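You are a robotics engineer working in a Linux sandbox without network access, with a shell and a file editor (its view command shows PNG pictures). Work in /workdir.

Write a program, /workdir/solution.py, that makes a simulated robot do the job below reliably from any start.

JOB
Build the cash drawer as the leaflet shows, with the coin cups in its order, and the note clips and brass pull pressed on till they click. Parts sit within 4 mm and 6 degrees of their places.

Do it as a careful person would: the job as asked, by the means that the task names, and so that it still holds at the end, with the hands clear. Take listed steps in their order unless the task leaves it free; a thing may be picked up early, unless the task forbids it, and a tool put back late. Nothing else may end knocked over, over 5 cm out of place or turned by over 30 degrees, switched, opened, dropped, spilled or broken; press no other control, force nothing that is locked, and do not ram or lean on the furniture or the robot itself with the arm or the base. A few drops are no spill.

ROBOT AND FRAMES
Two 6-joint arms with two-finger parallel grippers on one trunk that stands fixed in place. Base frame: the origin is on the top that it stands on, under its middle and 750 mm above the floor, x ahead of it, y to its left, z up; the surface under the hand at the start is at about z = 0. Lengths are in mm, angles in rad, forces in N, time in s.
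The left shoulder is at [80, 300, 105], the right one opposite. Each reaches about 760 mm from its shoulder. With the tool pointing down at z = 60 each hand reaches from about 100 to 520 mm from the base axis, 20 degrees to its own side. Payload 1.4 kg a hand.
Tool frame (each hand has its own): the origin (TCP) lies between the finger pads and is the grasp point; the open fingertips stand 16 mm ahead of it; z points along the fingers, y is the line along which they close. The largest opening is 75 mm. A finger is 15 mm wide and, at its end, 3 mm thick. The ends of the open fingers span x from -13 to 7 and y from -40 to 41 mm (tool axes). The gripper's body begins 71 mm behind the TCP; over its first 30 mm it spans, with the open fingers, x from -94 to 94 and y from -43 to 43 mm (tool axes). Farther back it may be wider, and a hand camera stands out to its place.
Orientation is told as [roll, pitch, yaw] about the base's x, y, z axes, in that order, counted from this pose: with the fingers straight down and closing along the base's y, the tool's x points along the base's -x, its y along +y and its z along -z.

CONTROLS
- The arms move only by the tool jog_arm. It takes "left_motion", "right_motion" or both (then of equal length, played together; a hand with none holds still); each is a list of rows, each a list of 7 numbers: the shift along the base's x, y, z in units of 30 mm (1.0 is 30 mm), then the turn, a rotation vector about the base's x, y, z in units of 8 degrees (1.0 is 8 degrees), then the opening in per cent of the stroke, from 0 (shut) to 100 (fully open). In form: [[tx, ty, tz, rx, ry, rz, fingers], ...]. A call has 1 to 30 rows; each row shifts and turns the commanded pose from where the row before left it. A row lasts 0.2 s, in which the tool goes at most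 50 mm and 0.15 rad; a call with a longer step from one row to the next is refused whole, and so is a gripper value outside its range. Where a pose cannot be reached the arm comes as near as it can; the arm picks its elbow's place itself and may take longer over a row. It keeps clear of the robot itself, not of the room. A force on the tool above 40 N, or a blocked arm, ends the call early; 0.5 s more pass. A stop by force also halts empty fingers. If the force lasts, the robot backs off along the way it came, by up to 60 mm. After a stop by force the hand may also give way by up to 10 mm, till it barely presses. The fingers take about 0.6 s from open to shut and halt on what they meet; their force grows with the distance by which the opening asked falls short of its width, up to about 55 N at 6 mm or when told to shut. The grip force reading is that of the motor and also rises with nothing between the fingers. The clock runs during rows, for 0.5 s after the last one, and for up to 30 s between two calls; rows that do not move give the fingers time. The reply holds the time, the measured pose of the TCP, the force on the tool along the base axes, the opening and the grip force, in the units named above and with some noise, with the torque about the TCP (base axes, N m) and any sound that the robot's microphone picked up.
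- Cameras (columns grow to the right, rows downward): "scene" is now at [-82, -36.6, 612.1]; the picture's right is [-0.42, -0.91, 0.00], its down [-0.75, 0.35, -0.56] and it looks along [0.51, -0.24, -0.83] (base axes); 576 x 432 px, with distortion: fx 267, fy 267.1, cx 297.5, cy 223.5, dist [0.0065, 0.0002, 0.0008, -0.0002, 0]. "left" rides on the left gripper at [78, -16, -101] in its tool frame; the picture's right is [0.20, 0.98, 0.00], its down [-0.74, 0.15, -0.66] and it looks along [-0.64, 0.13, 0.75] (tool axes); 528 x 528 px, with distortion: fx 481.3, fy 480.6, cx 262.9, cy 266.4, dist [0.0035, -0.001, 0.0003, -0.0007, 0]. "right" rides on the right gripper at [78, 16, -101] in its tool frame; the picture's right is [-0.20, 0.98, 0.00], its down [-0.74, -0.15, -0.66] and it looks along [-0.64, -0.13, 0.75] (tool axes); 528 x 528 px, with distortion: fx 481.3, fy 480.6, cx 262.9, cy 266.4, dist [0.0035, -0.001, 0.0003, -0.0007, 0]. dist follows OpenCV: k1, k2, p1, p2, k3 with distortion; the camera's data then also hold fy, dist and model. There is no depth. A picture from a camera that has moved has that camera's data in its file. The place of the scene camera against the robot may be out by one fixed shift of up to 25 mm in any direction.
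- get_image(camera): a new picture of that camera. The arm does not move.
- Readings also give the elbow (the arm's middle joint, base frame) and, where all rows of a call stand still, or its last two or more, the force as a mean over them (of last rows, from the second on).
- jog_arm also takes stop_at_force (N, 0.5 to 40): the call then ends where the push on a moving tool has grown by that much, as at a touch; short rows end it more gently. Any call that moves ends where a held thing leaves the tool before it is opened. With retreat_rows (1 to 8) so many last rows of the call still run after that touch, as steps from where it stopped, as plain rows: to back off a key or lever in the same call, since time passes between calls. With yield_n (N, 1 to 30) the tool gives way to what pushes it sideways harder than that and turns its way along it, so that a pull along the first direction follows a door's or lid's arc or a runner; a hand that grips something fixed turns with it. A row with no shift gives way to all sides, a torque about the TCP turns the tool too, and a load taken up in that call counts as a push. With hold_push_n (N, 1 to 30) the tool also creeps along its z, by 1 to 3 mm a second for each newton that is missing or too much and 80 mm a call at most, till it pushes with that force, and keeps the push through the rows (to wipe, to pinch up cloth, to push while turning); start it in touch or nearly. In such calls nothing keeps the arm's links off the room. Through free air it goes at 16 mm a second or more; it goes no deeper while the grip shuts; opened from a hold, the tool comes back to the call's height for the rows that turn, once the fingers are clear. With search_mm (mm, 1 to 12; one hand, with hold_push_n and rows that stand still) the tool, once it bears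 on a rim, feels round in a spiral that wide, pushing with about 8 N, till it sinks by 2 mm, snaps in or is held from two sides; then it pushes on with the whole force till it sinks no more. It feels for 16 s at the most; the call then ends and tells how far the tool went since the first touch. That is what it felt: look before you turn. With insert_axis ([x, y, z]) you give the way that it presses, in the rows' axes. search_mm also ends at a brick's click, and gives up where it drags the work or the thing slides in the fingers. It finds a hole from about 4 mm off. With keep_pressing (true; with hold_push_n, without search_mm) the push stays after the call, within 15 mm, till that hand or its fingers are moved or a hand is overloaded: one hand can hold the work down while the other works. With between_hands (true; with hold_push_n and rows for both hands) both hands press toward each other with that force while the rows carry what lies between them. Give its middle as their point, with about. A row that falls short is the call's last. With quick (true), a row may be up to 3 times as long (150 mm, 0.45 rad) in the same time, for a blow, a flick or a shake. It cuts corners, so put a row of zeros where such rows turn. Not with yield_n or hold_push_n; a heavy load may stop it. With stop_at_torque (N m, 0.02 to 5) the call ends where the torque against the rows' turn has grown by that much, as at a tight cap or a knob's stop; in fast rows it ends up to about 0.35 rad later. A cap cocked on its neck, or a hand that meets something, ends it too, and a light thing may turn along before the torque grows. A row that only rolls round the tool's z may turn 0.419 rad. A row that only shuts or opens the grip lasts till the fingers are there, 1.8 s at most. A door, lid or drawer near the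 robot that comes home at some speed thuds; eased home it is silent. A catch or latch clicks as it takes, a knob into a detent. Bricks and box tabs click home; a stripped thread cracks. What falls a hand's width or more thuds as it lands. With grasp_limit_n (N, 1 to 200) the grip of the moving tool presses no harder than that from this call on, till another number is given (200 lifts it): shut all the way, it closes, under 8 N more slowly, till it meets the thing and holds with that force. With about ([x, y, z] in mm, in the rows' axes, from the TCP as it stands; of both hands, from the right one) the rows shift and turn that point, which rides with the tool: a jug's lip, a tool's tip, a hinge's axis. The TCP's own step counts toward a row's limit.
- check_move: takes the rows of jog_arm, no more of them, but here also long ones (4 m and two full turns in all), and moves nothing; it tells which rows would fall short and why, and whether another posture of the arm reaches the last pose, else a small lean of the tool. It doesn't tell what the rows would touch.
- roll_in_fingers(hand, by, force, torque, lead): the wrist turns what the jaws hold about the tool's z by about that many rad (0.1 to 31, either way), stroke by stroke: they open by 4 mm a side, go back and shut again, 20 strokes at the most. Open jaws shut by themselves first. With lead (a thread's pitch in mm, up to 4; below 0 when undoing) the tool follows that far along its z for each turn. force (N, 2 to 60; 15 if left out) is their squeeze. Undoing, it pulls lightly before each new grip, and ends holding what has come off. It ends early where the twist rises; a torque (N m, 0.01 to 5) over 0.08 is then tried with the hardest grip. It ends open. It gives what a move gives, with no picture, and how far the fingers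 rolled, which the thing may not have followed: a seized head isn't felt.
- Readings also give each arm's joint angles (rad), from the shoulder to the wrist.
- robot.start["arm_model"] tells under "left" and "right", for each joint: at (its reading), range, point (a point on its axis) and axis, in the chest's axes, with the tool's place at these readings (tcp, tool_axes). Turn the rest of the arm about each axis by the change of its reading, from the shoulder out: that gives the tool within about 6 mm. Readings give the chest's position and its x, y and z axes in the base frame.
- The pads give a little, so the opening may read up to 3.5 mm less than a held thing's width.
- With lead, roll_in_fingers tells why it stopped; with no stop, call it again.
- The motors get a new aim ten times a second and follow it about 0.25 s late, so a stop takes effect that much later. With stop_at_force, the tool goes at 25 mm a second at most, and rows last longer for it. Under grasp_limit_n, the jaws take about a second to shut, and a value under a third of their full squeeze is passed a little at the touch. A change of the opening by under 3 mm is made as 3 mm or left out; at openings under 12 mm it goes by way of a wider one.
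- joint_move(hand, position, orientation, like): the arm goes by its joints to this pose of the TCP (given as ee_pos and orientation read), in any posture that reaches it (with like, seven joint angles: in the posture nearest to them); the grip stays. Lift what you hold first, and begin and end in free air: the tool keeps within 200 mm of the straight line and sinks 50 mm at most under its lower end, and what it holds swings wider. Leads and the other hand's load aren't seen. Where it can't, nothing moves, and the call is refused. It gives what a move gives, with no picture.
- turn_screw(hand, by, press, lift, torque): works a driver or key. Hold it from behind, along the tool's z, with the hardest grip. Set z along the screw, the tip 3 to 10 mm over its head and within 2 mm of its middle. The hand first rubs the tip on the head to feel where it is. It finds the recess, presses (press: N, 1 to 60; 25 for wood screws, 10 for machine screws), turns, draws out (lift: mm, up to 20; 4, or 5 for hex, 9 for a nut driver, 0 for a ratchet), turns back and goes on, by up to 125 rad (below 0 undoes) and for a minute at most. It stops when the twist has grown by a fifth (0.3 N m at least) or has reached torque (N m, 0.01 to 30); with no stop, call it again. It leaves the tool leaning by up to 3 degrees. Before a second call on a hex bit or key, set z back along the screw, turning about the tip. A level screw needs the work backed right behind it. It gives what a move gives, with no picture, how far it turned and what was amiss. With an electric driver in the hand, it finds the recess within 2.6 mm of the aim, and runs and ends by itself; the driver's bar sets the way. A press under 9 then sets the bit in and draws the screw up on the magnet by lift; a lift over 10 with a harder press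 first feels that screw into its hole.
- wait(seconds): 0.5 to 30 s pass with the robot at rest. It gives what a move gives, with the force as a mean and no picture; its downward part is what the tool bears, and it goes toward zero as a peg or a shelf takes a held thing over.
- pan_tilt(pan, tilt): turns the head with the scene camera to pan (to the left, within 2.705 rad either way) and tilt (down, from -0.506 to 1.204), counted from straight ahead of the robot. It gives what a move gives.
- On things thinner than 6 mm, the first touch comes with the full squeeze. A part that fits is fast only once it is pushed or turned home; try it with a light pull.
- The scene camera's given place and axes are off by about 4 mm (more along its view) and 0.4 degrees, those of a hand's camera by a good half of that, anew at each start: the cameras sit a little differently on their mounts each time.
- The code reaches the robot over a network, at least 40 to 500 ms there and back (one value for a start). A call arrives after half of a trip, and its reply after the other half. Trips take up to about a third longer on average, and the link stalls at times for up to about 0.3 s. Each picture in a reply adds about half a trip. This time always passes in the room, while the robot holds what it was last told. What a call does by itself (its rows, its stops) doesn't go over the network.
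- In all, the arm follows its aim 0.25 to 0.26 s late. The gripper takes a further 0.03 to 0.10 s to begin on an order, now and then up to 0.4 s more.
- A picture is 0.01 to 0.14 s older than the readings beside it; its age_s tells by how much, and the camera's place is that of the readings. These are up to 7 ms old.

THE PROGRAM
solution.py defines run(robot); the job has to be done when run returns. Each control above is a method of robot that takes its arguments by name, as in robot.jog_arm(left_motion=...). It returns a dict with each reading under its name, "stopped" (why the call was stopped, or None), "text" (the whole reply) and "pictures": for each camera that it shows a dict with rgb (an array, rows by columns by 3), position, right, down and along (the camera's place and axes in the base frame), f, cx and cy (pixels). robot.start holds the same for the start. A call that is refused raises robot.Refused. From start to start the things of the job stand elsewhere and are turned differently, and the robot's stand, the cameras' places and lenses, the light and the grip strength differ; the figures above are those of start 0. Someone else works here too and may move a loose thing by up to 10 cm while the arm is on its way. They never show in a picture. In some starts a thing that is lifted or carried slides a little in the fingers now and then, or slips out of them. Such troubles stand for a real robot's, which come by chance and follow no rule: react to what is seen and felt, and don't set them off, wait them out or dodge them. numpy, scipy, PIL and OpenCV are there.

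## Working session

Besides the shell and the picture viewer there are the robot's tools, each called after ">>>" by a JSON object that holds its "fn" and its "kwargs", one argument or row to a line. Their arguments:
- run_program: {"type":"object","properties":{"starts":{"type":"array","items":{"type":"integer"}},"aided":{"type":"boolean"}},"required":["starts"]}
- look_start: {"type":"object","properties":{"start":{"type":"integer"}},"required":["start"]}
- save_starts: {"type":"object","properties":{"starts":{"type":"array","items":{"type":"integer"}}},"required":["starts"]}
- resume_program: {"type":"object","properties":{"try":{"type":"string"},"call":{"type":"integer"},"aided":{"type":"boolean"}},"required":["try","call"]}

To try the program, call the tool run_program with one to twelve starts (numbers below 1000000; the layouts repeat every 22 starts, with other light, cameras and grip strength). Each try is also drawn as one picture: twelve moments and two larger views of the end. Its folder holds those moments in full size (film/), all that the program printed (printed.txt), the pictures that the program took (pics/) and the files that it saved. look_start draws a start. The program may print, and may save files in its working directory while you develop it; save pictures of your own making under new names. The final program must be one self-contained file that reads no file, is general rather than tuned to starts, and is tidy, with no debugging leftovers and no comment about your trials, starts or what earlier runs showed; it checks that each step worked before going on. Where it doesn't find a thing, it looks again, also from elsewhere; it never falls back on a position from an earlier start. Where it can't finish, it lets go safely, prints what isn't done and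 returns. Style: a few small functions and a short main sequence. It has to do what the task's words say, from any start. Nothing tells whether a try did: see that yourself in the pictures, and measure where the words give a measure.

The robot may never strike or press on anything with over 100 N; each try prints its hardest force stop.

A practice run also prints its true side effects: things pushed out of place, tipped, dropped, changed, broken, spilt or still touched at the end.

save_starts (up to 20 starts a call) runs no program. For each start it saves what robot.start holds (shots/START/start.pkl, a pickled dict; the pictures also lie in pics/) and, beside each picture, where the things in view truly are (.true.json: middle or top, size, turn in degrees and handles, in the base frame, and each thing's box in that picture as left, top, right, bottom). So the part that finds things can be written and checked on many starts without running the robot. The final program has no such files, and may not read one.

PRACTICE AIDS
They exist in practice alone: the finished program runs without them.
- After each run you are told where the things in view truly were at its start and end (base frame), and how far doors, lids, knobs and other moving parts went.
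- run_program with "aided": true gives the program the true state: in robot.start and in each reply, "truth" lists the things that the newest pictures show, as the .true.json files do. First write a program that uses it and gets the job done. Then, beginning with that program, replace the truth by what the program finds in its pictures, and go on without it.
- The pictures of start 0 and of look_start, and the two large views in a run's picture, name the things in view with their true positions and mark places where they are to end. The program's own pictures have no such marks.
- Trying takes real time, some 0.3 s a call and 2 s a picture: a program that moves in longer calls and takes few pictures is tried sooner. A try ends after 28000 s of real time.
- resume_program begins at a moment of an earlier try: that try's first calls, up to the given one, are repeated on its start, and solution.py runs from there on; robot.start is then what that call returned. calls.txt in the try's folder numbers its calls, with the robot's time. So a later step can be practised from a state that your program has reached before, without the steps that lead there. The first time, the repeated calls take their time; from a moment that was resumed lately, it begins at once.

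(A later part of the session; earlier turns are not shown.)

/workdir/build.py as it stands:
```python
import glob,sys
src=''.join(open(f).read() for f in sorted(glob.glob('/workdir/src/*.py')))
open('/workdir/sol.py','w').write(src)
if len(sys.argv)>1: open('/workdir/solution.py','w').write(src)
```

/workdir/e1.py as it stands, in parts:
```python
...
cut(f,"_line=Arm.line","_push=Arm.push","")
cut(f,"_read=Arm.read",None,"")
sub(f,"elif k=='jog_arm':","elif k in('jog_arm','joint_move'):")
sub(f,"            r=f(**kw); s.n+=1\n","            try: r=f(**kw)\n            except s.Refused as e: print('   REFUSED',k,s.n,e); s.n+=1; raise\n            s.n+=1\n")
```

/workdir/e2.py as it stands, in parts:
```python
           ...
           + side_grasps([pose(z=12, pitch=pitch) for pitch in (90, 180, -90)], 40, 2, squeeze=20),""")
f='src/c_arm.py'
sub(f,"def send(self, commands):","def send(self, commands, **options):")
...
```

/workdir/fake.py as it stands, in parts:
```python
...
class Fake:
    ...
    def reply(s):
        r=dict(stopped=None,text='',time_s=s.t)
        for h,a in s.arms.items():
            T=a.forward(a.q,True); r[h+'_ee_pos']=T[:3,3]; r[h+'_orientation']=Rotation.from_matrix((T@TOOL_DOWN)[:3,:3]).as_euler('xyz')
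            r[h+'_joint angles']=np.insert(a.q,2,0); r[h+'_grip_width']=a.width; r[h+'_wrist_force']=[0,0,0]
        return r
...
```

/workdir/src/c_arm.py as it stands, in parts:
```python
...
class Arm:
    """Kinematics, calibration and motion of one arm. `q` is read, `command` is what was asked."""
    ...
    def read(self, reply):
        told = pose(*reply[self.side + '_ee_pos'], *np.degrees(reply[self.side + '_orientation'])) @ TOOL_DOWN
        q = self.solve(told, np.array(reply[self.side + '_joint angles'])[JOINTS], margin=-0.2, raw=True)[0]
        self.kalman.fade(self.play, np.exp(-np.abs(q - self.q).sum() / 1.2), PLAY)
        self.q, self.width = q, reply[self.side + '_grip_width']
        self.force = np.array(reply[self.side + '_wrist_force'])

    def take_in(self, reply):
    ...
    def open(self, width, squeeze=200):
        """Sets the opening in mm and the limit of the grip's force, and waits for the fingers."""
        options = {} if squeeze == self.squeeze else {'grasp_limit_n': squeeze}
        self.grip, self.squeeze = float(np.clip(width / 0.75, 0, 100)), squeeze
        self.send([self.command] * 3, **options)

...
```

```bash
cd /workdir; cat dev.py
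```

```text
"""development wrapper: logging, checkpoints, truth"""
import os
os.environ.setdefault('OPENBLAS_NUM_THREADS','1')
import sys,pickle,time,io,copy,numpy as np,cv2
import sol
from sol import *
np.set_printoptions(precision=2,suppress=True,linewidth=200)
REG={id(v):k for k,v in vars(sol).items() if k.isupper() and isinstance(v,(Kind,Shape))}
REG.update({id(g):'%s.grasps[%d]'%(k,i) for k,v in vars(sol).items() if k.isupper() and hasattr(v,'grasps') for i,g in enumerate(v.grasps)})
REG.update({id(v.shape):k+'.shape' for k,v in vars(sol).items() if k.isupper() and hasattr(v,'grasps')})
T0,CAP=time.time(),5400
class TimeUp(BaseException): pass
class Proxy:
    def __init__(s,robot,n=0): s._r=robot; s.start=robot.start; s.Refused=robot.Refused; s.n=n; s.truth=robot.start.get('truth'); s.t=0; s.pic=None
    def __getattr__(s,k):
        f=getattr(s._r,k)
        def g(**kw):
            if time.time()-T0>CAP or os.path.exists('/workdir/stop') or os.path.exists('stop'): raise TimeUp()
            try: r=f(**kw)
            except s.Refused as e: print('   REFUSED',k,s.n,e); s.n+=1; raise
            s.n+=1
            if isinstance(r,dict):
                if r.get('truth'): s.truth=r['truth']; s.truthn=s.n if k=='get_image' else 0
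                s.t=r.get('time_s',s.t)
                if k=='get_image': s.pic=r['pictures'][kw['camera']]; s.picn=s.n; s.cam=kw['camera']
                elif k in('jog_arm','joint_move'):
                    extra=[l for l in r['text'].split('\n') if l and not l.startswith(('left_','right_','left j','right j','chest','head','time_s'))]
                    if extra: print('   [%d] %s'%(s.n,' / '.join(extra)[:300]))
            return r
        return g
View.__getstate__=lambda s:{**vars(s),'maps':{}}
class P(pickle.Pickler):
    def persistent_id(s,o):
        if isinstance(o,Proxy) or type(o).__name__=='R': return 'robot'
        return REG.get(id(o))
def dump(o,f):
    with open(f,'wb') as h: P(h).dump(o)
def load(f,robot=None):
    class U(pickle.Unpickler):
        def persistent_load(s,k): return robot if k=='robot' else eval(k,vars(sol))
    return U(open(f,'rb')).load()
def overlay(view,bodies=None,scale=1):
    im=cv2.resize(view.rgb,None,fx=scale,fy=scale,interpolation=cv2.INTER_CUBIC)
    m=cv2.resize(view.open,None,fx=scale,fy=scale,interpolation=cv2.INTER_NEAREST)==0; im[m]=im[m]//2+[40,0,0]
    bodies=bodies or [n for n,_ in view.scene if isinstance(n,Body) and n.known]
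    if bodies:
        o=view.outline(bodies,piece=8)
        for uv,t,w,b in zip(o.pixels,o.along,o.weight,o.body):
            p,q=[tuple(np.round(((uv+k*t*.55+.5)*scale-.5)*16).astype(int)) for k in(-1,1)]
            cv2.line(im,p,q,(0,255,0) if bodies[b].sure else (255,0,255),1,cv2.LINE_AA,4)
    return im if view.size[0]!=view.size[1] else im[::-1,::-1]
S=SimpleNamespace(world=None,quiet=False)
_fit,_snap=sol.fit,World.snap
def snap(self,arm=None):
    v=_snap(self,arm); r=self.robot
    if isinstance(r,Proxy):
        pic=dict(r.pic); pic['rgb']=cv2.imencode('.png',pic['rgb'])[1]; v.n=r.n
        keep,self.overview=self.overview,None; dump((self,arm,pic),'v%04d.pkl'%r.n); self.overview=keep
    return v
def fit(view,bodies,*a,**k):
    t=time.time(); before=view.camera.pose; loc={b:b.local for b in bodies}; out=_fit(view,bodies,*a,**k)
    d=to_twist(inv(before)@view.camera.pose); n=getattr(view,'n',0)
    def moved(b):
        e=to_twist(inv(loc[b])@b.local); return '' if norm(e[:3])<.5 and norm(e[3:])<.01 else ' d%.1f/%.1f'%(norm(e[:3]),np.degrees(norm(e[3:])))
    if not S.quiet: print('  fit %d cam %.1fmm %.2fdeg %.1fs '%(n,norm(d[:3]),np.degrees(norm(d[3:])),time.time()-t)+', '.join('%s %.2f/%d%s'%(b.name[:7],s,w,moved(b)) for b,(s,w) in out.items() if w>1))
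    if n and S.quiet!=2: cv2.imwrite('o%04d.jpg'%n,overlay(view)[...,::-1],[1,92])
    return out
sol.fit=fit; World.snap=snap
def replay(f):
    """world and view as they were when the picture was taken"""
    class R:
        def get_image(s,camera): return {'pictures':{camera:pic},'text':''}
    w,arm,pic=load(f,R()); pic['rgb']=cv2.imdecode(pic['rgb'],1)
    return w,arm,_snap(w,arm)
def checkpoint(w,tag,extra=None):
    dump((w,extra),'ck%04d.pkl'%w.robot.n); print('CHECKPOINT',tag,w.robot.n,'t=%.0f'%w.robot.t)
def resume(robot,run,n):
    w,e=load('/workdir/runs/%s/ck%04d.pkl'%(run,n),Proxy(robot,n)); S.world=w
    return w,e
def show(T):
    return '(%.1f %.1f %.1f | %.2f %.2f %.2f)'%(*T[:3,3],*Rotation.from_matrix(T[:3,:3]).as_euler('xyz',degrees=True))
def calib(a):
    x=a.kalman.x; print(' ',a.side,'b',x[a.shift],'d',np.degrees(x[a.offset]),'k',x[a.scale]*100,'mount',x[a.camera.slots]*[1,1,1,57,57,57])
def truth_pose(t):
    T=pose(*t['centre'],yaw=t['yaw']+90); n=t['name']
    if 'cup' in n: return T@pose(z=-27)
    if 'clip' in n: return T@pose(39,0,17.5)
    if 'pull' in n: return T@pose(6.2,0,7)
    if 'divider' in n: return T@pose(yaw=-90)
    return T
def seed(w,things):
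    """places from the truth"""
    by=lambda k:[t for t in things if k in t['name']]
    d=min(by('divider'),key=lambda t:t['centre'][0])['centre']; cx,cy=d[0]+69,d[1]+345
    w.jig.lay(pose(cx,cy),[.01,.01,.01,0,0,0]); w.case.lay(pose(cx,cy),[.1,.1,.01,0,0,.02],w.jig); w.rack.lay(pose(cx+21,cy-345),[3,3,.01,0,0,.5]); w.holder.lay(pose(cx+127,cy+315),[3,3,.01,0,0,.5])
    w.leaflet.lay(pose(cx+180,cy-240),[1,1,0,0,0,1])
    for b,t in zip(w.boards,by('back')+by('rail')+by('divider')+by('front')):
        b.lay(truth_pose(t),[.7,2,.1,.1,1,.3],w.rack if abs(t['centre'][1]-cy+345)<10 and t['centre'][0]>cx-100 else None)
    for b,t in list(zip(w.cups,by('cup')))+list(zip(w.clips,by('clip')))+list(zip([w.pull],by('pull'))):
        T=truth_pose(t)
        if b.kind is CLIP and t['centre'][2]<16: T=pose(*t['centre'],yaw=t['yaw']+90)@pose(roll=90)@pose(39,0,17.5)
        b.lay(T,[4,4,.3,.3,.3,4])
    for b in w.bodies: b.sure=b.known

LOG=[]
_follow=Arm.follow
def follow(a,way,speed=40,force=np.zeros(3),still=1,free=False):
    q0=a.q
    try: out=_follow(a,way,speed,force,still,free)
    except Trouble: print('FOLLOW FAILED from',q0,'to',way[-1],'at',a.q,'cmd',a.command,show(a.pose)); raise
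    return out
Arm.follow=follow
def wrap(name,before=None,after=None):
    f=getattr(sol,name)
    def g(*a,**k):
        if before: before(*a,**k)
        out=f(*a,**k)
        if after: after(out,*a,**k)
        return out
    setattr(sol,name,g); globals()[name]=g
def off(w,p): return show(inv(w.case.pose@p.goal)@p.pose) if p.goal is not None else ''
def at(w): return '[%d]'%w.robot.n if isinstance(w.robot,Proxy) else ''
KEY={'back board':'back','cross rail':'rail','oak front':'front','brass pull':'pull','note clip':'clip','divider':'divider'}
def err(w,p):
    '''truth minus estimate, from the newest picture'''
    r=w.robot
    if not getattr(r,'truth',None) or getattr(r,'truthn',0)!=r.n: return ''
    ts=[t for t in r.truth if KEY.get(p.name,'cup') in t['name']]
    if not ts: return 'T none'
    t=min(ts,key=lambda t:norm(t['centre']-p.middle)); yaw=np.degrees(np.arctan2(p.pose[1,0],p.pose[0,0]))-(0 if p.kind is DIVIDER else 90)
    return 'T(%.1f %.1f %.1f|%.0f t%d) C(%.1f %.1f)'%(*(t['centre']-p.middle),(t['yaw']-yaw+90)%180-90,t['tilt'],w.case.pose[0,3]-339,(w.case.pose[1,3]+40)%50-25)
def timed(name,say):
    f=getattr(sol,name)
    def g(*a,**k):
        t=time.time(); out=f(*a,**k); print(say(out,*a,**k),'%.0fs'%(time.time()-t)); return out
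    setattr(sol,name,g); globals()[name]=g
def tilt(T): return np.degrees(np.arccos(np.clip(-T[2,2],-1,1)))
timed('next_leg',lambda l,w,p,aside=False:'LEG %s %s %s grasp %d w%d c%.1f tilt %.0f skew %d -> %s'%(p.name,'ASIDE'*aside,l.arm.side,l.grasp.number,l.grasp.width,l.grasp.cost,tilt(p.pose@l.grasp.pose),[s is l.skew for s in SKEWS].index(True),'PASS '*len(l.passes)+('home tilt %.0f'%tilt(w.case.pose@p.goal@l.grasp.pose) if l.place is None else show(l.place))))
wrap('look_at_load',None,lambda o,w,a:print('   in hand',at(w),show(a.load.local@a.grasp.pose),'off',off(w,a.load),err(w,a.load)))
wrap('hold',lambda a,p,g:print(' hold',at(a),'width',a.width,show(inv(p.pose@g.pose)@a.pose)))
wrap('work_in',None,lambda o,w,a,u=0:print('   WORKED to %.1f'%o,at(w),off(w,a.load)))
wrap('step_down',None,lambda o,w,a,s,d=9:print('   step',at(w),s,'top %.1f'%o[2],off(w,a.load),'F %.0f %.0f %.0f'%tuple(a.force),err(w,a.load)))
wrap('wedge_in',None,lambda o,w,a:print('   wedged',at(w),off(w,a.load),'F %.0f %.0f %.0f'%tuple(a.force)))
wrap('peck',lambda w,a,s,h:print('   peck',at(w),s))
wrap('come_over',None,lambda o,w,a,p,t:print('   over',at(w),err(w,p)))
wrap('find',lambda w,p:print('find',p.name,at(w)),lambda o,w,p:print('FOUND',p.name,at(w),show(p.pose)))
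wrap('calibrate',None,lambda o,w,a:calib(a))
wrap('locate',lambda w,p:print('locate',p.name,at(w)),lambda o,w,p:print('LOCATED',p.name,at(w),show(p.pose)))
wrap('confirm',None,lambda o,w,p:o or print(' NOT CONFIRMED',p.name,at(w)))
wrap('examine',lambda w,p,x,e:print(' examine',x,at(w)))
import traceback
wrap('recover',lambda w,p:(isinstance(sys.exc_info()[1],(Trouble,type(None))) or traceback.print_exc(file=sys.stdout),print('RECOVER',at(w),[(a.side,a.width,bool(a.load)) for a in w.arms]),dump((w,None),'tr%04d.pkl'%w.robot.n)))
wrap('pass_over',lambda w,a,o:print('PASS',at(w)),lambda r,w,a,o:print('PASSED',at(w),a.q,a.other.q))
wrap('meeting',None,lambda q,w,a,T,g,c=None:c or print('  meeting grasp %d %s'%([x is g for x in a.load.kind.grasps].index(True),q)))
wrap('read_leaflet',None,lambda o,w:(setattr(w,'read',True),print('LEAFLET',[c.colour for c in sorted(w.cups,key=lambda c:-c.goal[1,3])],at(w))))
wrap('has_moved',None,lambda o,w,v,p:o and print('HAS MOVED',p.name,at(w)))
wrap('get_ready',None,lambda o,w:checkpoint(w,'ready'))
wrap('advance',None,lambda o,w,p:p.fitted and checkpoint(w,'FITTED '+p.name))
wrap('fit_in',lambda w,a:setattr(S,'p',a.load),lambda o,w,a:print(' PLACED',at(w),S.p.sure,S.p.clicked,off(w,S.p),'%.1f'%norm(astray(w,S.p)).max(),err(w,S.p)))
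_wp=sol.weigh_poses
def weigh_poses(w,v,p,*a):
    q=S.quiet; S.quiet=2
    try: tr=_wp(w,v,p,*a)
    finally: S.quiet=q
    if tr and not q:
        second=max([x.score for x in tr if apart(p,x.pose,tr[0].pose)>10],default=0)
        print('  weigh %d %.2f/%d score %d rival %d'%(getattr(v,'n',0),tr[0].share,tr[0].weight,tr[0].score,second),show(tr[0].pose),'' if looks_right(w,v,p,tr[0].pose) else 'COLOUR')
    return tr
sol.weigh_poses=weigh_poses
_tb=sol.try_board
def try_board(*a):
    q=S.quiet; S.quiet=2
    try: t=_tb(*a)
    finally: S.quiet=q
    if t.score>8*len(a[1]) and not q: print('  board %d views %.2f/%d score %d'%(len(a[1]),t.share,t.weight,t.score),show(t.pose))
    return t
sol.try_board=try_board
wrap('examine_board',lambda w,p,x,e:print(' examine board',x,at(w)))
_tp=sol.try_pose
def try_pose(*a,**k):
    q=S.quiet; S.quiet=2
    try: return _tp(*a,**k)
    finally: S.quiet=q
sol.try_pose=try_pose
_push=Arm.push
def push(a,force=0):
    _push(a,force)
    if force: print('   press',at(a),force,off(S.world,a.load) if a.load else show(a.pose),'F',a.force)
Arm.push=push
_travel=World.travel
def travel(w,a,goal,**k):
    try: return _travel(w,a,goal,**k)
    except Trouble as e:
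        print('TRAVEL FAILED',e,at(w),a.side,a.q,show(a.pose),'->',goal,show(a.forward(goal)),'room',w.room(a,np.array([a.q,goal])))
        if isinstance(w.robot,Proxy): dump((w,a,goal),'travel%d.pkl'%w.robot.n)
        raise
World.travel=travel
_init=World.__init__
def init(w,r): _init(w,r); S.world=w
World.__init__=init
def main(robot):
    import traceback
    out=sys.stdout; sys.stdout=open('log.txt','w',buffering=1); t0=time.time()
    try:
        if os.path.exists('/workdir/from.txt'):
            r,f=[l.split() for l in open('/workdir/from.txt') if l.split()[0].split('start')[1]==os.getcwd().split('start')[1].split('_')[0]][0]; robot=Proxy(robot,int(f[2:])); w,_=load('/workdir/runs/%s/%s.pkl'%(r,f),robot); S.world=w
            sol.World=lambda r:(setattr(sol,'World',World),w)[1]; sol.get_ready=lambda w:f[:2]=='tr' and sol.recover(w,[p for p in w.parts if not p.fitted][0])
            for b in w.bodies: b.patience=26
            if hasattr(w,'read'): sol.read_leaflet=lambda w:0
        else: robot=Proxy(robot)
        if os.path.exists('/workdir/hook.py'): exec(open('/workdir/hook.py').read(),globals())
        sol.run(robot)
    except TimeUp: print('TIME UP')
    except Exception: traceback.print_exc(file=sys.stdout)
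    print('END t=%.0f calls=%d real=%.0f cpu=%.0f mem=%d'%(robot.t,robot.n,time.time()-t0,time.process_time(),__import__('resource').getrusage(0).ru_maxrss/1024))
    sys.stdout=out; print(''.join(open('log.txt').readlines()[-2:]))
```

```bash
cd /workdir; python - <<'E'
import re
p='src/c_arm.py'; s=open(p).read()
s=s.replace("        self.force = np.array(reply[self.side + '_wrist_force'])\n","")
open(p,'w').write(s)
p='dev.py'; s=open(p).read()
s=s.replace("LOG=[]\n","LOG=[]\n_read=Arm.read\ndef read(a,reply): _read(a,reply); a.force=np.array(reply[a.side+'_wrist_force'])\nArm.read=read\n")
open(p,'w').write(s)
E
python build.py; python -c "import dev; print('ok')"; ls from.txt stop hook.py 2>&1; cp -r src old/src_064
```

```text
ok
ls: cannot access 'from.txt': No such file or directory
ls: cannot access 'stop': No such file or directory
ls: cannot access 'hook.py': No such file or directory
```

>>> {"fn": "run_program", "kwargs": {
  "starts": [462,463,464,465,466,467,468,469,470,471,472]
}}

```text
start 462: the program ran to its end; ended at 1804 s after 817 calls; force stops 0; side effects: none; picture: runs/064_start462/film.png
truly, at the start (base frame, mm): notched cross rail middle [346.0, -560.0, 23.0], turned -90.0 degrees; drawer divider middle [270.0, -560.0, 29.0], turned -90.0 degrees; drawer divider middle [308.0, -560.0, 29.0], turned -90.0 degrees; grooved back board middle [388.0, -560.0, 32.0], turned -90.0 degrees; oak drawer front middle [440.0, -560.0, 41.0], turned -90.0 degrees; coin cup middle [95.0, 53.0, 27.0], turned -154.0 degrees; coin cup middle [310.0, 141.0, 27.0], turned -92.0 degrees; coin cup middle [320.0, 43.0, 27.0], turned 139.0 degrees; coin cup middle [194.0, -11.0, 27.0], turned -81.0 degrees; coin cup middle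 [121.0, -109.0, 27.0], turned -78.0 degrees; coin cup middle [190.0, 93.0, 27.0], turned 108.0 degrees; note clip middle [426.0, 150.0, 34.0], turned -90.0 degrees; note clip middle [426.0, 100.0, 34.0], turned -90.0 degrees; note clip middle [426.0, 50.0, 34.0], turned -90.0 degrees; brass edge pull middle [455.0, -21.0, 9.0], turned 37.0 degrees; yellow plug middle [331.0, 280.0, 7.0], turned -90.0 degrees
truly, at the end (base frame, mm): notched cross rail middle [296.0, -216.0, 25.0], turned -90.0 degrees; drawer divider middle [332.0, -261.0, 31.0], turned 1.0 degrees; drawer divider middle [332.0, -169.0, 31.0], turned 1.0 degrees; grooved back board middle [431.0, -214.0, 34.0], turned -90.0 degrees; oak drawer front middle [225.0, -215.0, 42.0], turned -90.0 degrees; coin cup middle [264.0, -101.0, 35.0], turned -90.0 degrees; coin cup middle [264.0, -146.0, 35.0], turned -90.0 degrees; coin cup middle [264.0, -194.0, 35.0], turned -89.0 degrees; coin cup middle [263.0, -238.0, 35.0], turned -90.0 degrees; coin cup middle [263.0, -287.0, 35.0], turned -90.0 degrees; coin cup middle [264.0, -329.0, 35.0], turned -90.0 degrees; note clip middle [392.0, -122.0, 44.0], turned -90.0 degrees; note clip middle [392.0, -306.0, 44.0], turned -90.0 degrees; note clip middle [392.0, -214.0, 44.0], turned -90.0 degrees; brass edge pull middle [218.0, -215.0, 65.0], turned -90.0 degrees; blue lead middle [238.0, 405.0, 3.0]
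The cash drawer is built.
END t=1803 calls=817 real=2455 cpu=362 mem=258

start 463: the program ran to its end; ended at 2386 s after 963 calls; force stops 0; side effects: none; picture: runs/064_start463/film.png
truly, at the start (base frame, mm): notched cross rail middle [346.0, -560.0, 23.0], turned -90.0 degrees; drawer divider middle [270.0, -560.0, 29.0], turned -90.0 degrees; drawer divider middle [308.0, -560.0, 29.0], turned -90.0 degrees; grooved back board middle [388.0, -560.0, 32.0], turned -90.0 degrees; oak drawer front middle [141.0, -439.0, 35.0], turned 95.0 degrees; coin cup middle [311.0, 138.0, 27.0], turned 168.0 degrees; coin cup middle [173.0, -68.0, 27.0], turned 92.0 degrees; coin cup middle [107.0, 131.0, 27.0], turned -140.0 degrees; coin cup middle [144.0, -199.0, 27.0], turned 61.0 degrees; coin cup middle [225.0, 77.0, 27.0], turned -93.0 degrees; coin cup middle [88.0, -64.0, 27.0], turned 94.0 degrees; note clip middle [426.0, 150.0, 34.0], turned -90.0 degrees; note clip middle [426.0, 100.0, 34.0], turned -90.0 degrees; note clip middle [330.0, -7.0, 13.0], turned 86.0 degrees; brass edge pull middle [238.0, 161.0, 9.0], turned 0.0 degrees; yellow plug middle [331.0, 280.0, 7.0], turned -90.0 degrees
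truly, at the end (base frame, mm): notched cross rail middle [296.0, -215.0, 25.0], turned -90.0 degrees; drawer divider middle [332.0, -261.0, 31.0], turned 1.0 degrees; drawer divider middle [332.0, -169.0, 31.0], turned 0.0 degrees; grooved back board middle [431.0, -214.0, 34.0], turned -90.0 degrees; oak drawer front middle [225.0, -215.0, 42.0], turned -90.0 degrees; coin cup middle [263.0, -101.0, 35.0], turned -90.0 degrees; coin cup middle [264.0, -143.0, 35.0], turned -90.0 degrees; coin cup middle [263.0, -193.0, 35.0], turned -90.0 degrees; coin cup middle [265.0, -237.0, 35.0], turned -90.0 degrees; coin cup middle [265.0, -287.0, 35.0], turned -90.0 degrees; coin cup middle [265.0, -329.0, 35.0], turned -90.0 degrees; note clip middle [392.0, -214.0, 44.0], turned -90.0 degrees; note clip middle [392.0, -122.0, 44.0], turned -90.0 degrees; note clip middle [392.0, -306.0, 44.0], turned -90.0 degrees; brass edge pull middle [218.0, -215.0, 65.0], turned -90.0 degrees; blue lead middle [238.0, 405.0, 3.0]
/workdir/sol.py:1364: UserWarning: Gimbal lock detected. Setting third angle to zero since it is not possible to uniquely determine all angles.
  trials = [trial for trial in weigh_poses(world, view, part, point, earlier) if trial.share > 0.52 and trial.weight > 12 and trial.score > 0]
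The cash drawer is built.
END t=2386 calls=963 real=3092 cpu=587 mem=559

start 464: the program ran to its end; ended at 2550 s after 1119 calls; force stops 5, the hardest at 105 N; side effects: none; picture: runs/064_start464/film.png
truly, at the start (base frame, mm): notched cross rail middle [296.0, -510.0, 23.0], turned -90.0 degrees; drawer divider middle [220.0, -510.0, 29.0], turned -90.0 degrees; drawer divider middle [258.0, -510.0, 29.0], turned -90.0 degrees; grooved back board middle [338.0, -510.0, 32.0], turned -90.0 degrees; oak drawer front middle [390.0, -510.0, 41.0], turned -90.0 degrees; coin cup middle [114.0, 41.0, 27.0], turned 51.0 degrees; coin cup middle [181.0, 185.0, 27.0], turned 17.0 degrees; coin cup middle [-13.0, 106.0, 27.0], turned -19.0 degrees; coin cup middle [69.0, -122.0, 27.0], turned -69.0 degrees; coin cup middle [282.0, 151.0, 27.0], turned -31.0 degrees; coin cup middle [240.0, 68.0, 27.0], turned -87.0 degrees; note clip middle [376.0, 200.0, 34.0], turned -90.0 degrees; note clip middle [376.0, 150.0, 34.0], turned -90.0 degrees; note clip middle [349.0, 34.0, 13.0], turned 72.0 degrees; brass edge pull middle [287.0, 258.0, 9.0], turned 177.0 degrees; yellow plug middle [290.0, 330.0, 7.0], turned -93.0 degrees
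truly, at the end (base frame, mm): notched cross rail middle [247.0, -164.0, 25.0], turned -90.0 degrees; drawer divider middle [283.0, -211.0, 31.0], turned -1.0 degrees; drawer divider middle [284.0, -119.0, 31.0], turned 0.0 degrees; grooved back board middle [382.0, -166.0, 34.0], turned -90.0 degrees; oak drawer front middle [176.0, -164.0, 42.0], turned -90.0 degrees; coin cup middle [216.0, -52.0, 35.0], turned -90.0 degrees; coin cup middle [215.0, -94.0, 35.0], turned -91.0 degrees; coin cup middle [216.0, -142.0, 35.0], turned -91.0 degrees; coin cup middle [214.0, -186.0, 35.0], turned -90.0 degrees; coin cup middle [214.0, -237.0, 35.0], turned -90.0 degrees; coin cup middle [214.0, -278.0, 35.0], turned -91.0 degrees; note clip middle [344.0, -74.0, 44.0], turned -90.0 degrees; note clip middle [343.0, -165.0, 44.0], turned -91.0 degrees; note clip middle [342.0, -258.0, 44.0], turned -90.0 degrees; brass edge pull middle [169.0, -164.0, 65.0], turned -90.0 degrees; blue lead middle [188.0, 455.0, 3.0]
The cash drawer is built.
END t=2550 calls=1119 real=3216 cpu=602 mem=264

start 465: the program ran to its end; ended at 1713 s after 737 calls; force stops 0; side effects: none; picture: runs/064_start465/film.png
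truly, at the start (base frame, mm): notched cross rail middle [346.0, -360.0, 23.0], turned -90.0 degrees; drawer divider middle [270.0, -360.0, 29.0], turned -90.0 degrees; drawer divider middle [308.0, -360.0, 29.0], turned -90.0 degrees; grooved back board middle [388.0, -360.0, 32.0], turned -90.0 degrees; oak drawer front middle [440.0, -360.0, 41.0], turned -90.0 degrees; coin cup middle [323.0, 330.0, 27.0], turned -13.0 degrees; coin cup middle [138.0, 175.0, 27.0], turned 38.0 degrees; coin cup middle [110.0, -30.0, 27.0], turned -17.0 degrees; coin cup middle [201.0, 259.0, 27.0], turned -103.0 degrees; coin cup middle [455.0, 172.0, 27.0], turned 77.0 degrees; coin cup middle [295.0, 215.0, 27.0], turned -43.0 degrees; note clip middle [426.0, 350.0, 34.0], turned -90.0 degrees; note clip middle [426.0, 300.0, 34.0], turned -90.0 degrees; note clip middle [426.0, 250.0, 34.0], turned -90.0 degrees; brass edge pull middle [180.0, 91.0, 9.0], turned 29.0 degrees; yellow plug middle [331.0, 400.0, 7.0], turned -90.0 degrees
truly, at the end (base frame, mm): notched cross rail middle [296.0, -14.0, 25.0], turned -90.0 degrees; drawer divider middle [332.0, -60.0, 31.0], turned -1.0 degrees; drawer divider middle [332.0, 32.0, 31.0], turned -1.0 degrees; grooved back board middle [431.0, -15.0, 34.0], turned -90.0 degrees; oak drawer front middle [225.0, -15.0, 42.0], turned -90.0 degrees; coin cup middle [265.0, 99.0, 35.0], turned -90.0 degrees; coin cup middle [265.0, 57.0, 35.0], turned -90.0 degrees; coin cup middle [265.0, 9.0, 35.0], turned -90.0 degrees; coin cup middle [265.0, -33.0, 35.0], turned -90.0 degrees; coin cup middle [265.0, -84.0, 35.0], turned -90.0 degrees; coin cup middle [265.0, -127.0, 35.0], turned -90.0 degrees; note clip middle [392.0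, -16.0, 44.0], turned -90.0 degrees; note clip middle [392.0, 76.0, 44.0], turned -89.0 degrees; note clip middle [392.0, -107.0, 44.0], turned -90.0 degrees; brass edge pull middle [218.0, -15.0, 65.0], turned -90.0 degrees; blue lead middle [238.0, 605.0, 3.0]
The cash drawer is built.
END t=1712 calls=737 real=2387 cpu=319 mem=259

start 466: the program ran to its end; ended at 1822 s after 855 calls; force stops 0; side effects: none; picture: runs/064_start466/film.png
truly, at the start (base frame, mm): notched cross rail middle [346.0, -360.0, 23.0], turned -90.0 degrees; drawer divider middle [270.0, -360.0, 29.0], turned -90.0 degrees; drawer divider middle [308.0, -360.0, 29.0], turned -90.0 degrees; grooved back board middle [388.0, -360.0, 32.0], turned -90.0 degrees; oak drawer front middle [440.0, -360.0, 41.0], turned -90.0 degrees; coin cup middle [174.0, 155.0, 27.0], turned 152.0 degrees; coin cup middle [232.0, 242.0, 27.0], turned -35.0 degrees; coin cup middle [368.0, 186.0, 27.0], turned 22.0 degrees; coin cup middle [157.0, 255.0, 27.0], turned 13.0 degrees; coin cup middle [120.0, -37.0, 27.0], turned -75.0 degrees; coin cup middle [152.0, -136.0, 27.0], turned 120.0 degrees; note clip middle [426.0, 350.0, 34.0], turned -90.0 degrees; note clip middle [426.0, 300.0, 34.0], turned -90.0 degrees; note clip middle [426.0, 250.0, 34.0], turned -90.0 degrees; brass edge pull middle [330.0, 257.0, 9.0], turned 165.0 degrees; yellow plug middle [331.0, 400.0, 7.0], turned -90.0 degrees
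truly, at the end (base frame, mm): notched cross rail middle [295.0, -15.0, 25.0], turned -90.0 degrees; drawer divider middle [331.0, -61.0, 31.0], turned 0.0 degrees; drawer divider middle [331.0, 32.0, 31.0], turned 0.0 degrees; grooved back board middle [430.0, -14.0, 34.0], turned -90.0 degrees; oak drawer front middle [224.0, -15.0, 42.0], turned -90.0 degrees; coin cup middle [264.0, 99.0, 35.0], turned -90.0 degrees; coin cup middle [263.0, 57.0, 35.0], turned -89.0 degrees; coin cup middle [263.0, 7.0, 35.0], turned -90.0 degrees; coin cup middle [264.0, -36.0, 35.0], turned -90.0 degrees; coin cup middle [265.0, -87.0, 35.0], turned -90.0 degrees; coin cup middle [265.0, -129.0, 35.0], turned -90.0 degrees; note clip middle [391.0, 78.0, 44.0], turned -89.0 degrees; note clip middle [391.0, -14.0, 44.0], turned -90.0 degrees; note clip middle [392.0, -106.0, 44.0], turned -90.0 degrees; brass edge pull middle [217.0, -15.0, 65.0], turned -90.0 degrees; blue lead middle [238.0, 605.0, 3.0]
The cash drawer is built.
END t=1822 calls=855 real=2615 cpu=389 mem=497

start 467: the program ran to its end; ended at 1849 s after 747 calls; force stops 0; side effects: none; picture: runs/064_start467/film.png
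truly, at the start (base frame, mm): notched cross rail middle [346.0, -560.0, 23.0], turned -90.0 degrees; drawer divider middle [270.0, -560.0, 29.0], turned -90.0 degrees; drawer divider middle [308.0, -560.0, 29.0], turned -90.0 degrees; grooved back board middle [388.0, -560.0, 32.0], turned -90.0 degrees; oak drawer front middle [440.0, -560.0, 41.0], turned -90.0 degrees; coin cup middle [62.0, 83.0, 27.0], turned -1.0 degrees; coin cup middle [229.0, 44.0, 27.0], turned 140.0 degrees; coin cup middle [334.0, -9.0, 27.0], turned -82.0 degrees; coin cup middle [145.0, 42.0, 27.0], turned -89.0 degrees; coin cup middle [321.0, 95.0, 27.0], turned -90.0 degrees; coin cup middle [150.0, -155.0, 27.0], turned 6.0 degrees; note clip middle [426.0, 150.0, 34.0], turned -90.0 degrees; note clip middle [426.0, 100.0, 34.0], turned -90.0 degrees; note clip middle [426.0, 50.0, 34.0], turned -90.0 degrees; brass edge pull middle [409.0, -7.0, 23.0], turned -90.0 degrees; yellow plug middle [331.0, 280.0, 7.0], turned -90.0 degrees
truly, at the end (base frame, mm): notched cross rail middle [297.0, -215.0, 25.0], turned -90.0 degrees; drawer divider middle [333.0, -261.0, 31.0], turned 0.0 degrees; drawer divider middle [333.0, -169.0, 31.0], turned 0.0 degrees; grooved back board middle [432.0, -215.0, 34.0], turned -90.0 degrees; oak drawer front middle [226.0, -215.0, 42.0], turned -90.0 degrees; coin cup middle [264.0, -103.0, 35.0], turned -90.0 degrees; coin cup middle [264.0, -145.0, 35.0], turned -90.0 degrees; coin cup middle [264.0, -193.0, 35.0], turned -90.0 degrees; coin cup middle [266.0, -238.0, 35.0], turned -90.0 degrees; coin cup middle [265.0, -286.0, 35.0], turned -90.0 degrees; coin cup middle [266.0, -329.0, 35.0], turned -90.0 degrees; note clip middle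 [393.0, -214.0, 44.0], turned -90.0 degrees; note clip middle [392.0, -307.0, 44.0], turned -90.0 degrees; note clip middle [393.0, -123.0, 44.0], turned -90.0 degrees; brass edge pull middle [219.0, -215.0, 65.0], turned -90.0 degrees; blue lead middle [238.0, 405.0, 3.0]
The cash drawer is built.
END t=1848 calls=747 real=2358 cpu=305 mem=257

start 468: the program ran to its end; ended at 1936 s after 781 calls; force stops 0; side effects: none; picture: runs/064_start468/film.png
truly, at the start (base frame, mm): notched cross rail middle [346.0, -460.0, 23.0], turned -90.0 degrees; drawer divider middle [270.0, -460.0, 29.0], turned -90.0 degrees; drawer divider middle [308.0, -460.0, 29.0], turned -90.0 degrees; grooved back board middle [388.0, -460.0, 32.0], turned -90.0 degrees; oak drawer front middle [440.0, -460.0, 41.0], turned -90.0 degrees; coin cup middle [329.0, 237.0, 27.0], turned -95.0 degrees; coin cup middle [121.0, -117.0, 27.0], turned 5.0 degrees; coin cup middle [191.0, -136.0, 27.0], turned -175.0 degrees; coin cup middle [190.0, 246.0, 27.0], turned -63.0 degrees; coin cup middle [147.0, 73.0, 27.0], turned 141.0 degrees; coin cup middle [64.0, 143.0, 27.0], turned 180.0 degrees; note clip middle [239.0, 135.0, 13.0], turned -179.0 degrees; note clip middle [426.0, 200.0, 34.0], turned -90.0 degrees; note clip middle [426.0, 150.0, 34.0], turned -90.0 degrees; brass edge pull middle [409.0, 93.0, 23.0], turned -90.0 degrees; yellow plug middle [331.0, 300.0, 7.0], turned -90.0 degrees
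truly, at the end (base frame, mm): notched cross rail middle [296.0, -115.0, 25.0], turned -90.0 degrees; drawer divider middle [332.0, -161.0, 31.0], turned 0.0 degrees; drawer divider middle [332.0, -69.0, 31.0], turned 0.0 degrees; grooved back board middle [431.0, -115.0, 34.0], turned -90.0 degrees; oak drawer front middle [225.0, -115.0, 42.0], turned -90.0 degrees; coin cup middle [264.0, -1.0, 35.0], turned -90.0 degrees; coin cup middle [263.0, -45.0, 35.0], turned -90.0 degrees; coin cup middle [265.0, -93.0, 35.0], turned -90.0 degrees; coin cup middle [264.0, -134.0, 35.0], turned -90.0 degrees; coin cup middle [264.0, -186.0, 35.0], turned -90.0 degrees; coin cup middle [264.0, -229.0, 35.0], turned -90.0 degrees; note clip middle [392.0, -207.0, 44.0], turned -90.0 degrees; note clip middle [392.0, -23.0, 44.0], turned -90.0 degrees; note clip middle [392.0, -115.0, 44.0], turned -90.0 degrees; brass edge pull middle [218.0, -115.0, 65.0], turned -90.0 degrees; blue lead middle [238.0, 505.0, 3.0]
The cash drawer is built.
END t=1936 calls=781 real=2553 cpu=345 mem=258

start 469: the program ran to its end; ended at 1562 s after 742 calls; force stops 0; side effects: none; picture: runs/064_start469/film.png
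truly, at the start (base frame, mm): notched cross rail middle [346.0, -260.0, 23.0], turned -90.0 degrees; drawer divider middle [270.0, -260.0, 29.0], turned -90.0 degrees; drawer divider middle [308.0, -260.0, 29.0], turned -90.0 degrees; grooved back board middle [388.0, -260.0, 32.0], turned -90.0 degrees; oak drawer front middle [440.0, -260.0, 41.0], turned -90.0 degrees; coin cup middle [258.0, 314.0, 27.0], turned 21.0 degrees; coin cup middle [328.0, 415.0, 27.0], turned -93.0 degrees; coin cup middle [336.0, 309.0, 27.0], turned 18.0 degrees; coin cup middle [140.0, 73.0, 27.0], turned 14.0 degrees; coin cup middle [186.0, 465.0, 27.0], turned -59.0 degrees; coin cup middle [451.0, 286.0, 27.0], turned 13.0 degrees; note clip middle [426.0, 450.0, 34.0], turned -90.0 degrees; note clip middle [426.0, 400.0, 34.0], turned -90.0 degrees; note clip middle [426.0, 350.0, 34.0], turned -90.0 degrees; brass edge pull middle [173.0, 167.0, 9.0], turned 1.0 degrees; wire brush middle [610.0, 310.0, 120.0], turned -90.0 degrees
truly, at the end (base frame, mm): notched cross rail middle [297.0, 86.0, 25.0], turned -90.0 degrees; drawer divider middle [333.0, 39.0, 31.0], turned 0.0 degrees; drawer divider middle [333.0, 131.0, 31.0], turned -1.0 degrees; grooved back board middle [431.0, 84.0, 34.0], turned -90.0 degrees; oak drawer front middle [225.0, 85.0, 42.0], turned -90.0 degrees; coin cup middle [264.0, 199.0, 35.0], turned -90.0 degrees; coin cup middle [264.0, 156.0, 35.0], turned -90.0 degrees; coin cup middle [264.0, 108.0, 35.0], turned -91.0 degrees; coin cup middle [265.0, 65.0, 35.0], turned -90.0 degrees; coin cup middle [264.0, 16.0, 35.0], turned -90.0 degrees; coin cup middle [265.0, -29.0, 35.0], turned -90.0 degrees; note clip middle [392.0, -8.0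, 44.0], turned -90.0 degrees; note clip middle [392.0, 84.0, 44.0], turned -89.0 degrees; note clip middle [392.0, 176.0, 44.0], turned -89.0 degrees; brass edge pull middle [218.0, 85.0, 65.0], turned -90.0 degrees; blue lead middle [238.0, 705.0, 3.0]
The cash drawer is built.
END t=1562 calls=742 real=2365 cpu=349 mem=258

start 470: the program ran to its end; ended at 1667 s after 772 calls; force stops 0; side effects: none; picture: runs/064_start470/film.png
truly, at the start (base frame, mm): notched cross rail middle [346.0, -510.0, 23.0], turned -90.0 degrees; drawer divider middle [270.0, -510.0, 29.0], turned -90.0 degrees; drawer divider middle [308.0, -510.0, 29.0], turned -90.0 degrees; grooved back board middle [388.0, -510.0, 32.0], turned -90.0 degrees; oak drawer front middle [440.0, -510.0, 41.0], turned -90.0 degrees; coin cup middle [245.0, 202.0, 27.0], turned -26.0 degrees; coin cup middle [67.0, -90.0, 27.0], turned 28.0 degrees; coin cup middle [292.0, 47.0, 27.0], turned -84.0 degrees; coin cup middle [190.0, 51.0, 27.0], turned -116.0 degrees; coin cup middle [318.0, 121.0, 27.0], turned 10.0 degrees; coin cup middle [160.0, -40.0, 27.0], turned 150.0 degrees; note clip middle [135.0, 160.0, 13.0], turned 156.0 degrees; note clip middle [426.0, 150.0, 34.0], turned -90.0 degrees; note clip middle [426.0, 100.0, 34.0], turned -90.0 degrees; brass edge pull middle [409.0, 43.0, 23.0], turned -90.0 degrees; yellow plug middle [331.0, 330.0, 7.0], turned -90.0 degrees
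truly, at the end (base frame, mm): notched cross rail middle [296.0, -166.0, 25.0], turned -90.0 degrees; drawer divider middle [332.0, -212.0, 31.0], turned 1.0 degrees; drawer divider middle [332.0, -120.0, 31.0], turned 0.0 degrees; grooved back board middle [431.0, -165.0, 34.0], turned -90.0 degrees; oak drawer front middle [225.0, -165.0, 42.0], turned -90.0 degrees; coin cup middle [265.0, -51.0, 35.0], turned -90.0 degrees; coin cup middle [265.0, -96.0, 35.0], turned -90.0 degrees; coin cup middle [265.0, -144.0, 35.0], turned -90.0 degrees; coin cup middle [265.0, -188.0, 35.0], turned -90.0 degrees; coin cup middle [265.0, -237.0, 35.0], turned -90.0 degrees; coin cup middle [265.0, -280.0, 35.0], turned -90.0 degrees; note clip middle [392.0, -257.0, 44.0], turned -90.0 degrees; note clip middle [392.0, -74.0, 44.0], turned -89.0 degrees; note clip middle [392.0, -165.0, 44.0], turned -90.0 degrees; brass edge pull middle [218.0, -165.0, 65.0], turned -90.0 degrees; blue lead middle [238.0, 455.0, 3.0]
The cash drawer is built.
END t=1666 calls=772 real=2321 cpu=336 mem=259

start 471: the program ran to its end; ended at 1712 s after 804 calls; force stops 0; side effects: none; picture: runs/064_start471/film.png
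truly, at the start (base frame, mm): notched cross rail middle [346.0, -560.0, 23.0], turned -90.0 degrees; drawer divider middle [270.0, -560.0, 29.0], turned -90.0 degrees; drawer divider middle [308.0, -560.0, 29.0], turned -90.0 degrees; grooved back board middle [388.0, -560.0, 32.0], turned -90.0 degrees; oak drawer front middle [440.0, -560.0, 41.0], turned -90.0 degrees; coin cup middle [331.0, 141.0, 27.0], turned -34.0 degrees; coin cup middle [151.0, 82.0, 27.0], turned -2.0 degrees; coin cup middle [342.0, -7.0, 27.0], turned -2.0 degrees; coin cup middle [235.0, 136.0, 27.0], turned 40.0 degrees; coin cup middle [262.0, 53.0, 27.0], turned -103.0 degrees; coin cup middle [164.0, -207.0, 27.0], turned -122.0 degrees; note clip middle [426.0, 150.0, 34.0], turned -90.0 degrees; note clip middle [426.0, 100.0, 34.0], turned -90.0 degrees; note clip middle [426.0, 50.0, 34.0], turned -90.0 degrees; brass edge pull middle [167.0, -25.0, 9.0], turned -155.0 degrees; yellow plug middle [331.0, 280.0, 7.0], turned -90.0 degrees
truly, at the end (base frame, mm): notched cross rail middle [296.0, -216.0, 25.0], turned -90.0 degrees; drawer divider middle [332.0, -261.0, 31.0], turned 0.0 degrees; drawer divider middle [332.0, -170.0, 31.0], turned 0.0 degrees; grooved back board middle [431.0, -215.0, 34.0], turned -90.0 degrees; oak drawer front middle [225.0, -215.0, 42.0], turned -90.0 degrees; coin cup middle [265.0, -101.0, 35.0], turned -90.0 degrees; coin cup middle [264.0, -146.0, 35.0], turned -90.0 degrees; coin cup middle [264.0, -194.0, 35.0], turned -90.0 degrees; coin cup middle [264.0, -237.0, 35.0], turned -90.0 degrees; coin cup middle [265.0, -287.0, 35.0], turned -90.0 degrees; coin cup middle [264.0, -329.0, 35.0], turned -90.0 degrees; note clip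 middle [392.0, -123.0, 44.0], turned -90.0 degrees; note clip middle [392.0, -307.0, 44.0], turned -90.0 degrees; note clip middle [392.0, -215.0, 44.0], turned -90.0 degrees; brass edge pull middle [218.0, -215.0, 65.0], turned -90.0 degrees; blue lead middle [238.0, 405.0, 3.0]
The cash drawer is built.
END t=1712 calls=804 real=2426 cpu=360 mem=260

start 472: the program ran to its end; ended at 1770 s after 811 calls; force stops 0; side effects: none; picture: runs/064_start472/film.png
truly, at the start (base frame, mm): notched cross rail middle [346.0, -510.0, 23.0], turned -90.0 degrees; drawer divider middle [270.0, -510.0, 29.0], turned -90.0 degrees; drawer divider middle [308.0, -510.0, 29.0], turned -90.0 degrees; grooved back board middle [388.0, -510.0, 32.0], turned -90.0 degrees; oak drawer front middle [440.0, -510.0, 41.0], turned -90.0 degrees; coin cup middle [320.0, 203.0, 27.0], turned -93.0 degrees; coin cup middle [297.0, 45.0, 27.0], turned 96.0 degrees; coin cup middle [158.0, -254.0, 27.0], turned -140.0 degrees; coin cup middle [71.0, 112.0, 27.0], turned 40.0 degrees; coin cup middle [118.0, -139.0, 27.0], turned -31.0 degrees; coin cup middle [151.0, -50.0, 27.0], turned 140.0 degrees; note clip middle [426.0, 200.0, 34.0], turned -90.0 degrees; note clip middle [426.0, 150.0, 34.0], turned -90.0 degrees; note clip middle [426.0, 100.0, 34.0], turned -90.0 degrees; brass edge pull middle [255.0, 118.0, 9.0], turned -32.0 degrees; yellow plug middle [331.0, 330.0, 7.0], turned -90.0 degrees
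truly, at the end (base frame, mm): notched cross rail middle [297.0, -166.0, 25.0], turned -90.0 degrees; drawer divider middle [333.0, -212.0, 31.0], turned 0.0 degrees; drawer divider middle [334.0, -120.0, 31.0], turned 0.0 degrees; grooved back board middle [432.0, -166.0, 34.0], turned -90.0 degrees; oak drawer front middle [226.0, -165.0, 42.0], turned -90.0 degrees; coin cup middle [266.0, -52.0, 35.0], turned -89.0 degrees; coin cup middle [265.0, -96.0, 35.0], turned -90.0 degrees; coin cup middle [266.0, -144.0, 35.0], turned -91.0 degrees; coin cup middle [265.0, -187.0, 35.0], turned -91.0 degrees; coin cup middle [265.0, -236.0, 35.0], turned -90.0 degrees; coin cup middle [265.0, -279.0, 35.0], turned -91.0 degrees; note clip middle [393.0, -75.0, 44.0], turned -89.0 degrees; note clip middle [393.0, -258.0, 44.0], turned -90.0 degrees; note clip middle [393.0, -168.0, 44.0], turned -87.0 degrees; brass edge pull middle [219.0, -165.0, 65.0], turned -90.0 degrees; blue lead middle [238.0, 455.0, 3.0]
The cash drawer is built.
END t=1770 calls=811 real=2449 cpu=377 mem=259
```

```bash
cd /workdir; for d in runs/064_start*; do echo "== $d snaps $(grep -c 'heard: snap' $d/log.txt) pecks $(grep -c '  peck' $d/log.txt) $(grep LEAFLET $d/log.txt)"; grep -B1 "^RECOVER" $d/log.txt | grep -v "^--" | cut -c1-200; done
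```

```text
== runs/064_start462 snaps 4 pecks 2 LEAFLET ['white', 'yellow', 'red', 'green', 'blue', 'black'] [312]
note clip: the fingers shut to 27.8 mm
RECOVER [554] [('left', 75.0, False), ('right', 27.8, False)]
brass pull: the hand does not get to it
RECOVER [724] [('left', 34.9, False), ('right', 75.0, False)]
== runs/064_start463 snaps 4 pecks 0 LEAFLET ['white', 'yellow', 'red', 'green', 'blue', 'black'] [420]
green cup: the hand does not get to it
RECOVER [627] [('left', 14.8, False), ('right', 74.9, False)]
green cup: the hand does not get to it
RECOVER [648] [('left', 15.2, False), ('right', 74.9, False)]
green cup: the hand does not get to it
RECOVER [671] [('left', 54.7, False), ('right', 74.9, False)]
== runs/064_start464 snaps 4 pecks 1 LEAFLET ['white', 'yellow', 'red', 'green', 'blue', 'black'] [336]
note clip: the fingers shut to 27.8 mm
RECOVER [634] [('left', 27.8, False), ('right', 74.9, False)]
note clip: no free way for the left arm
RECOVER [679] [('left', 25.5, True), ('right', 74.9, False)]
note clip: the left arm was held back
RECOVER [745] [('left', 74.9, False), ('right', 74.9, False)]
note clip: the left arm was stopped: stopped in row 5 (left hand): the force on the tool passed its limit at 40 N (the readings are from after the stop); the commanded pose is now the measured one
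RECOVER [837] [('left', 0.0, True), ('right', 74.9, False)]
note clip: the left arm was stopped: stopped in row 5 (left hand): the force on the tool passed its limit at 40 N (the readings are from after the stop); the commanded pose is now the measured one
RECOVER [867] [('left', 0.0, True), ('right', 74.9, False)]
note clip: the left arm was stopped: stopped in row 4 (left hand): the force on the tool passed its limit at 40 N (the readings are from after the stop); the commanded pose is now the measured one
RECOVER [900] [('left', 2.6, True), ('right', 74.9, False)]
note clip: the left arm was stopped: stopped in row 5 (left hand): the force on the tool passed its limit at 105 N (the readings are from after the stop); the commanded pose is now the measured one
RECOVER [925] [('left', 0.0, True), ('right', 74.9, False)]
brass pull: the hand does not get to it
RECOVER [1007] [('left', 34.6, False), ('right', 74.9, False)]
brass pull: it is not where it was
RECOVER [1045] [('left', 74.9, False), ('right', 74.9, False)]
== runs/064_start465 snaps 4 pecks 1 LEAFLET ['white', 'yellow', 'red', 'green', 'blue', 'black'] [346]
== runs/064_start466 snaps 4 pecks 9 LEAFLET ['white', 'yellow', 'red', 'green', 'blue', 'black'] [389]
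== runs/064_start467 snaps 4 pecks 0 LEAFLET ['white', 'yellow', 'red', 'green', 'blue', 'black'] [317]
== runs/064_start468 snaps 4 pecks 1 LEAFLET ['white', 'yellow', 'red', 'green', 'blue', 'black'] [347]
== runs/064_start469 snaps 4 pecks 5 LEAFLET ['white', 'yellow', 'red', 'green', 'blue', 'black'] [365]
== runs/064_start470 snaps 4 pecks 0 LEAFLET ['white', 'yellow', 'red', 'green', 'blue', 'black'] [323]
== runs/064_start471 snaps 4 pecks 1 LEAFLET ['white', 'yellow', 'red', 'green', 'blue', 'black'] [324]
note clip: the fingers shut to 27.6 mm
RECOVER [594] [('left', 74.4, False), ('right', 27.6, False)]
== runs/064_start472 snaps 4 pecks 0 LEAFLET ['white', 'yellow', 'red', 'green', 'blue', 'black'] [328]
red cup: the hand does not get to it
RECOVER [516] [('left', 75.1, False), ('right', 15.1, False)]
red cup: the hand does not get to it
RECOVER [539] [('left', 75.1, False), ('right', 15.1, False)]
```

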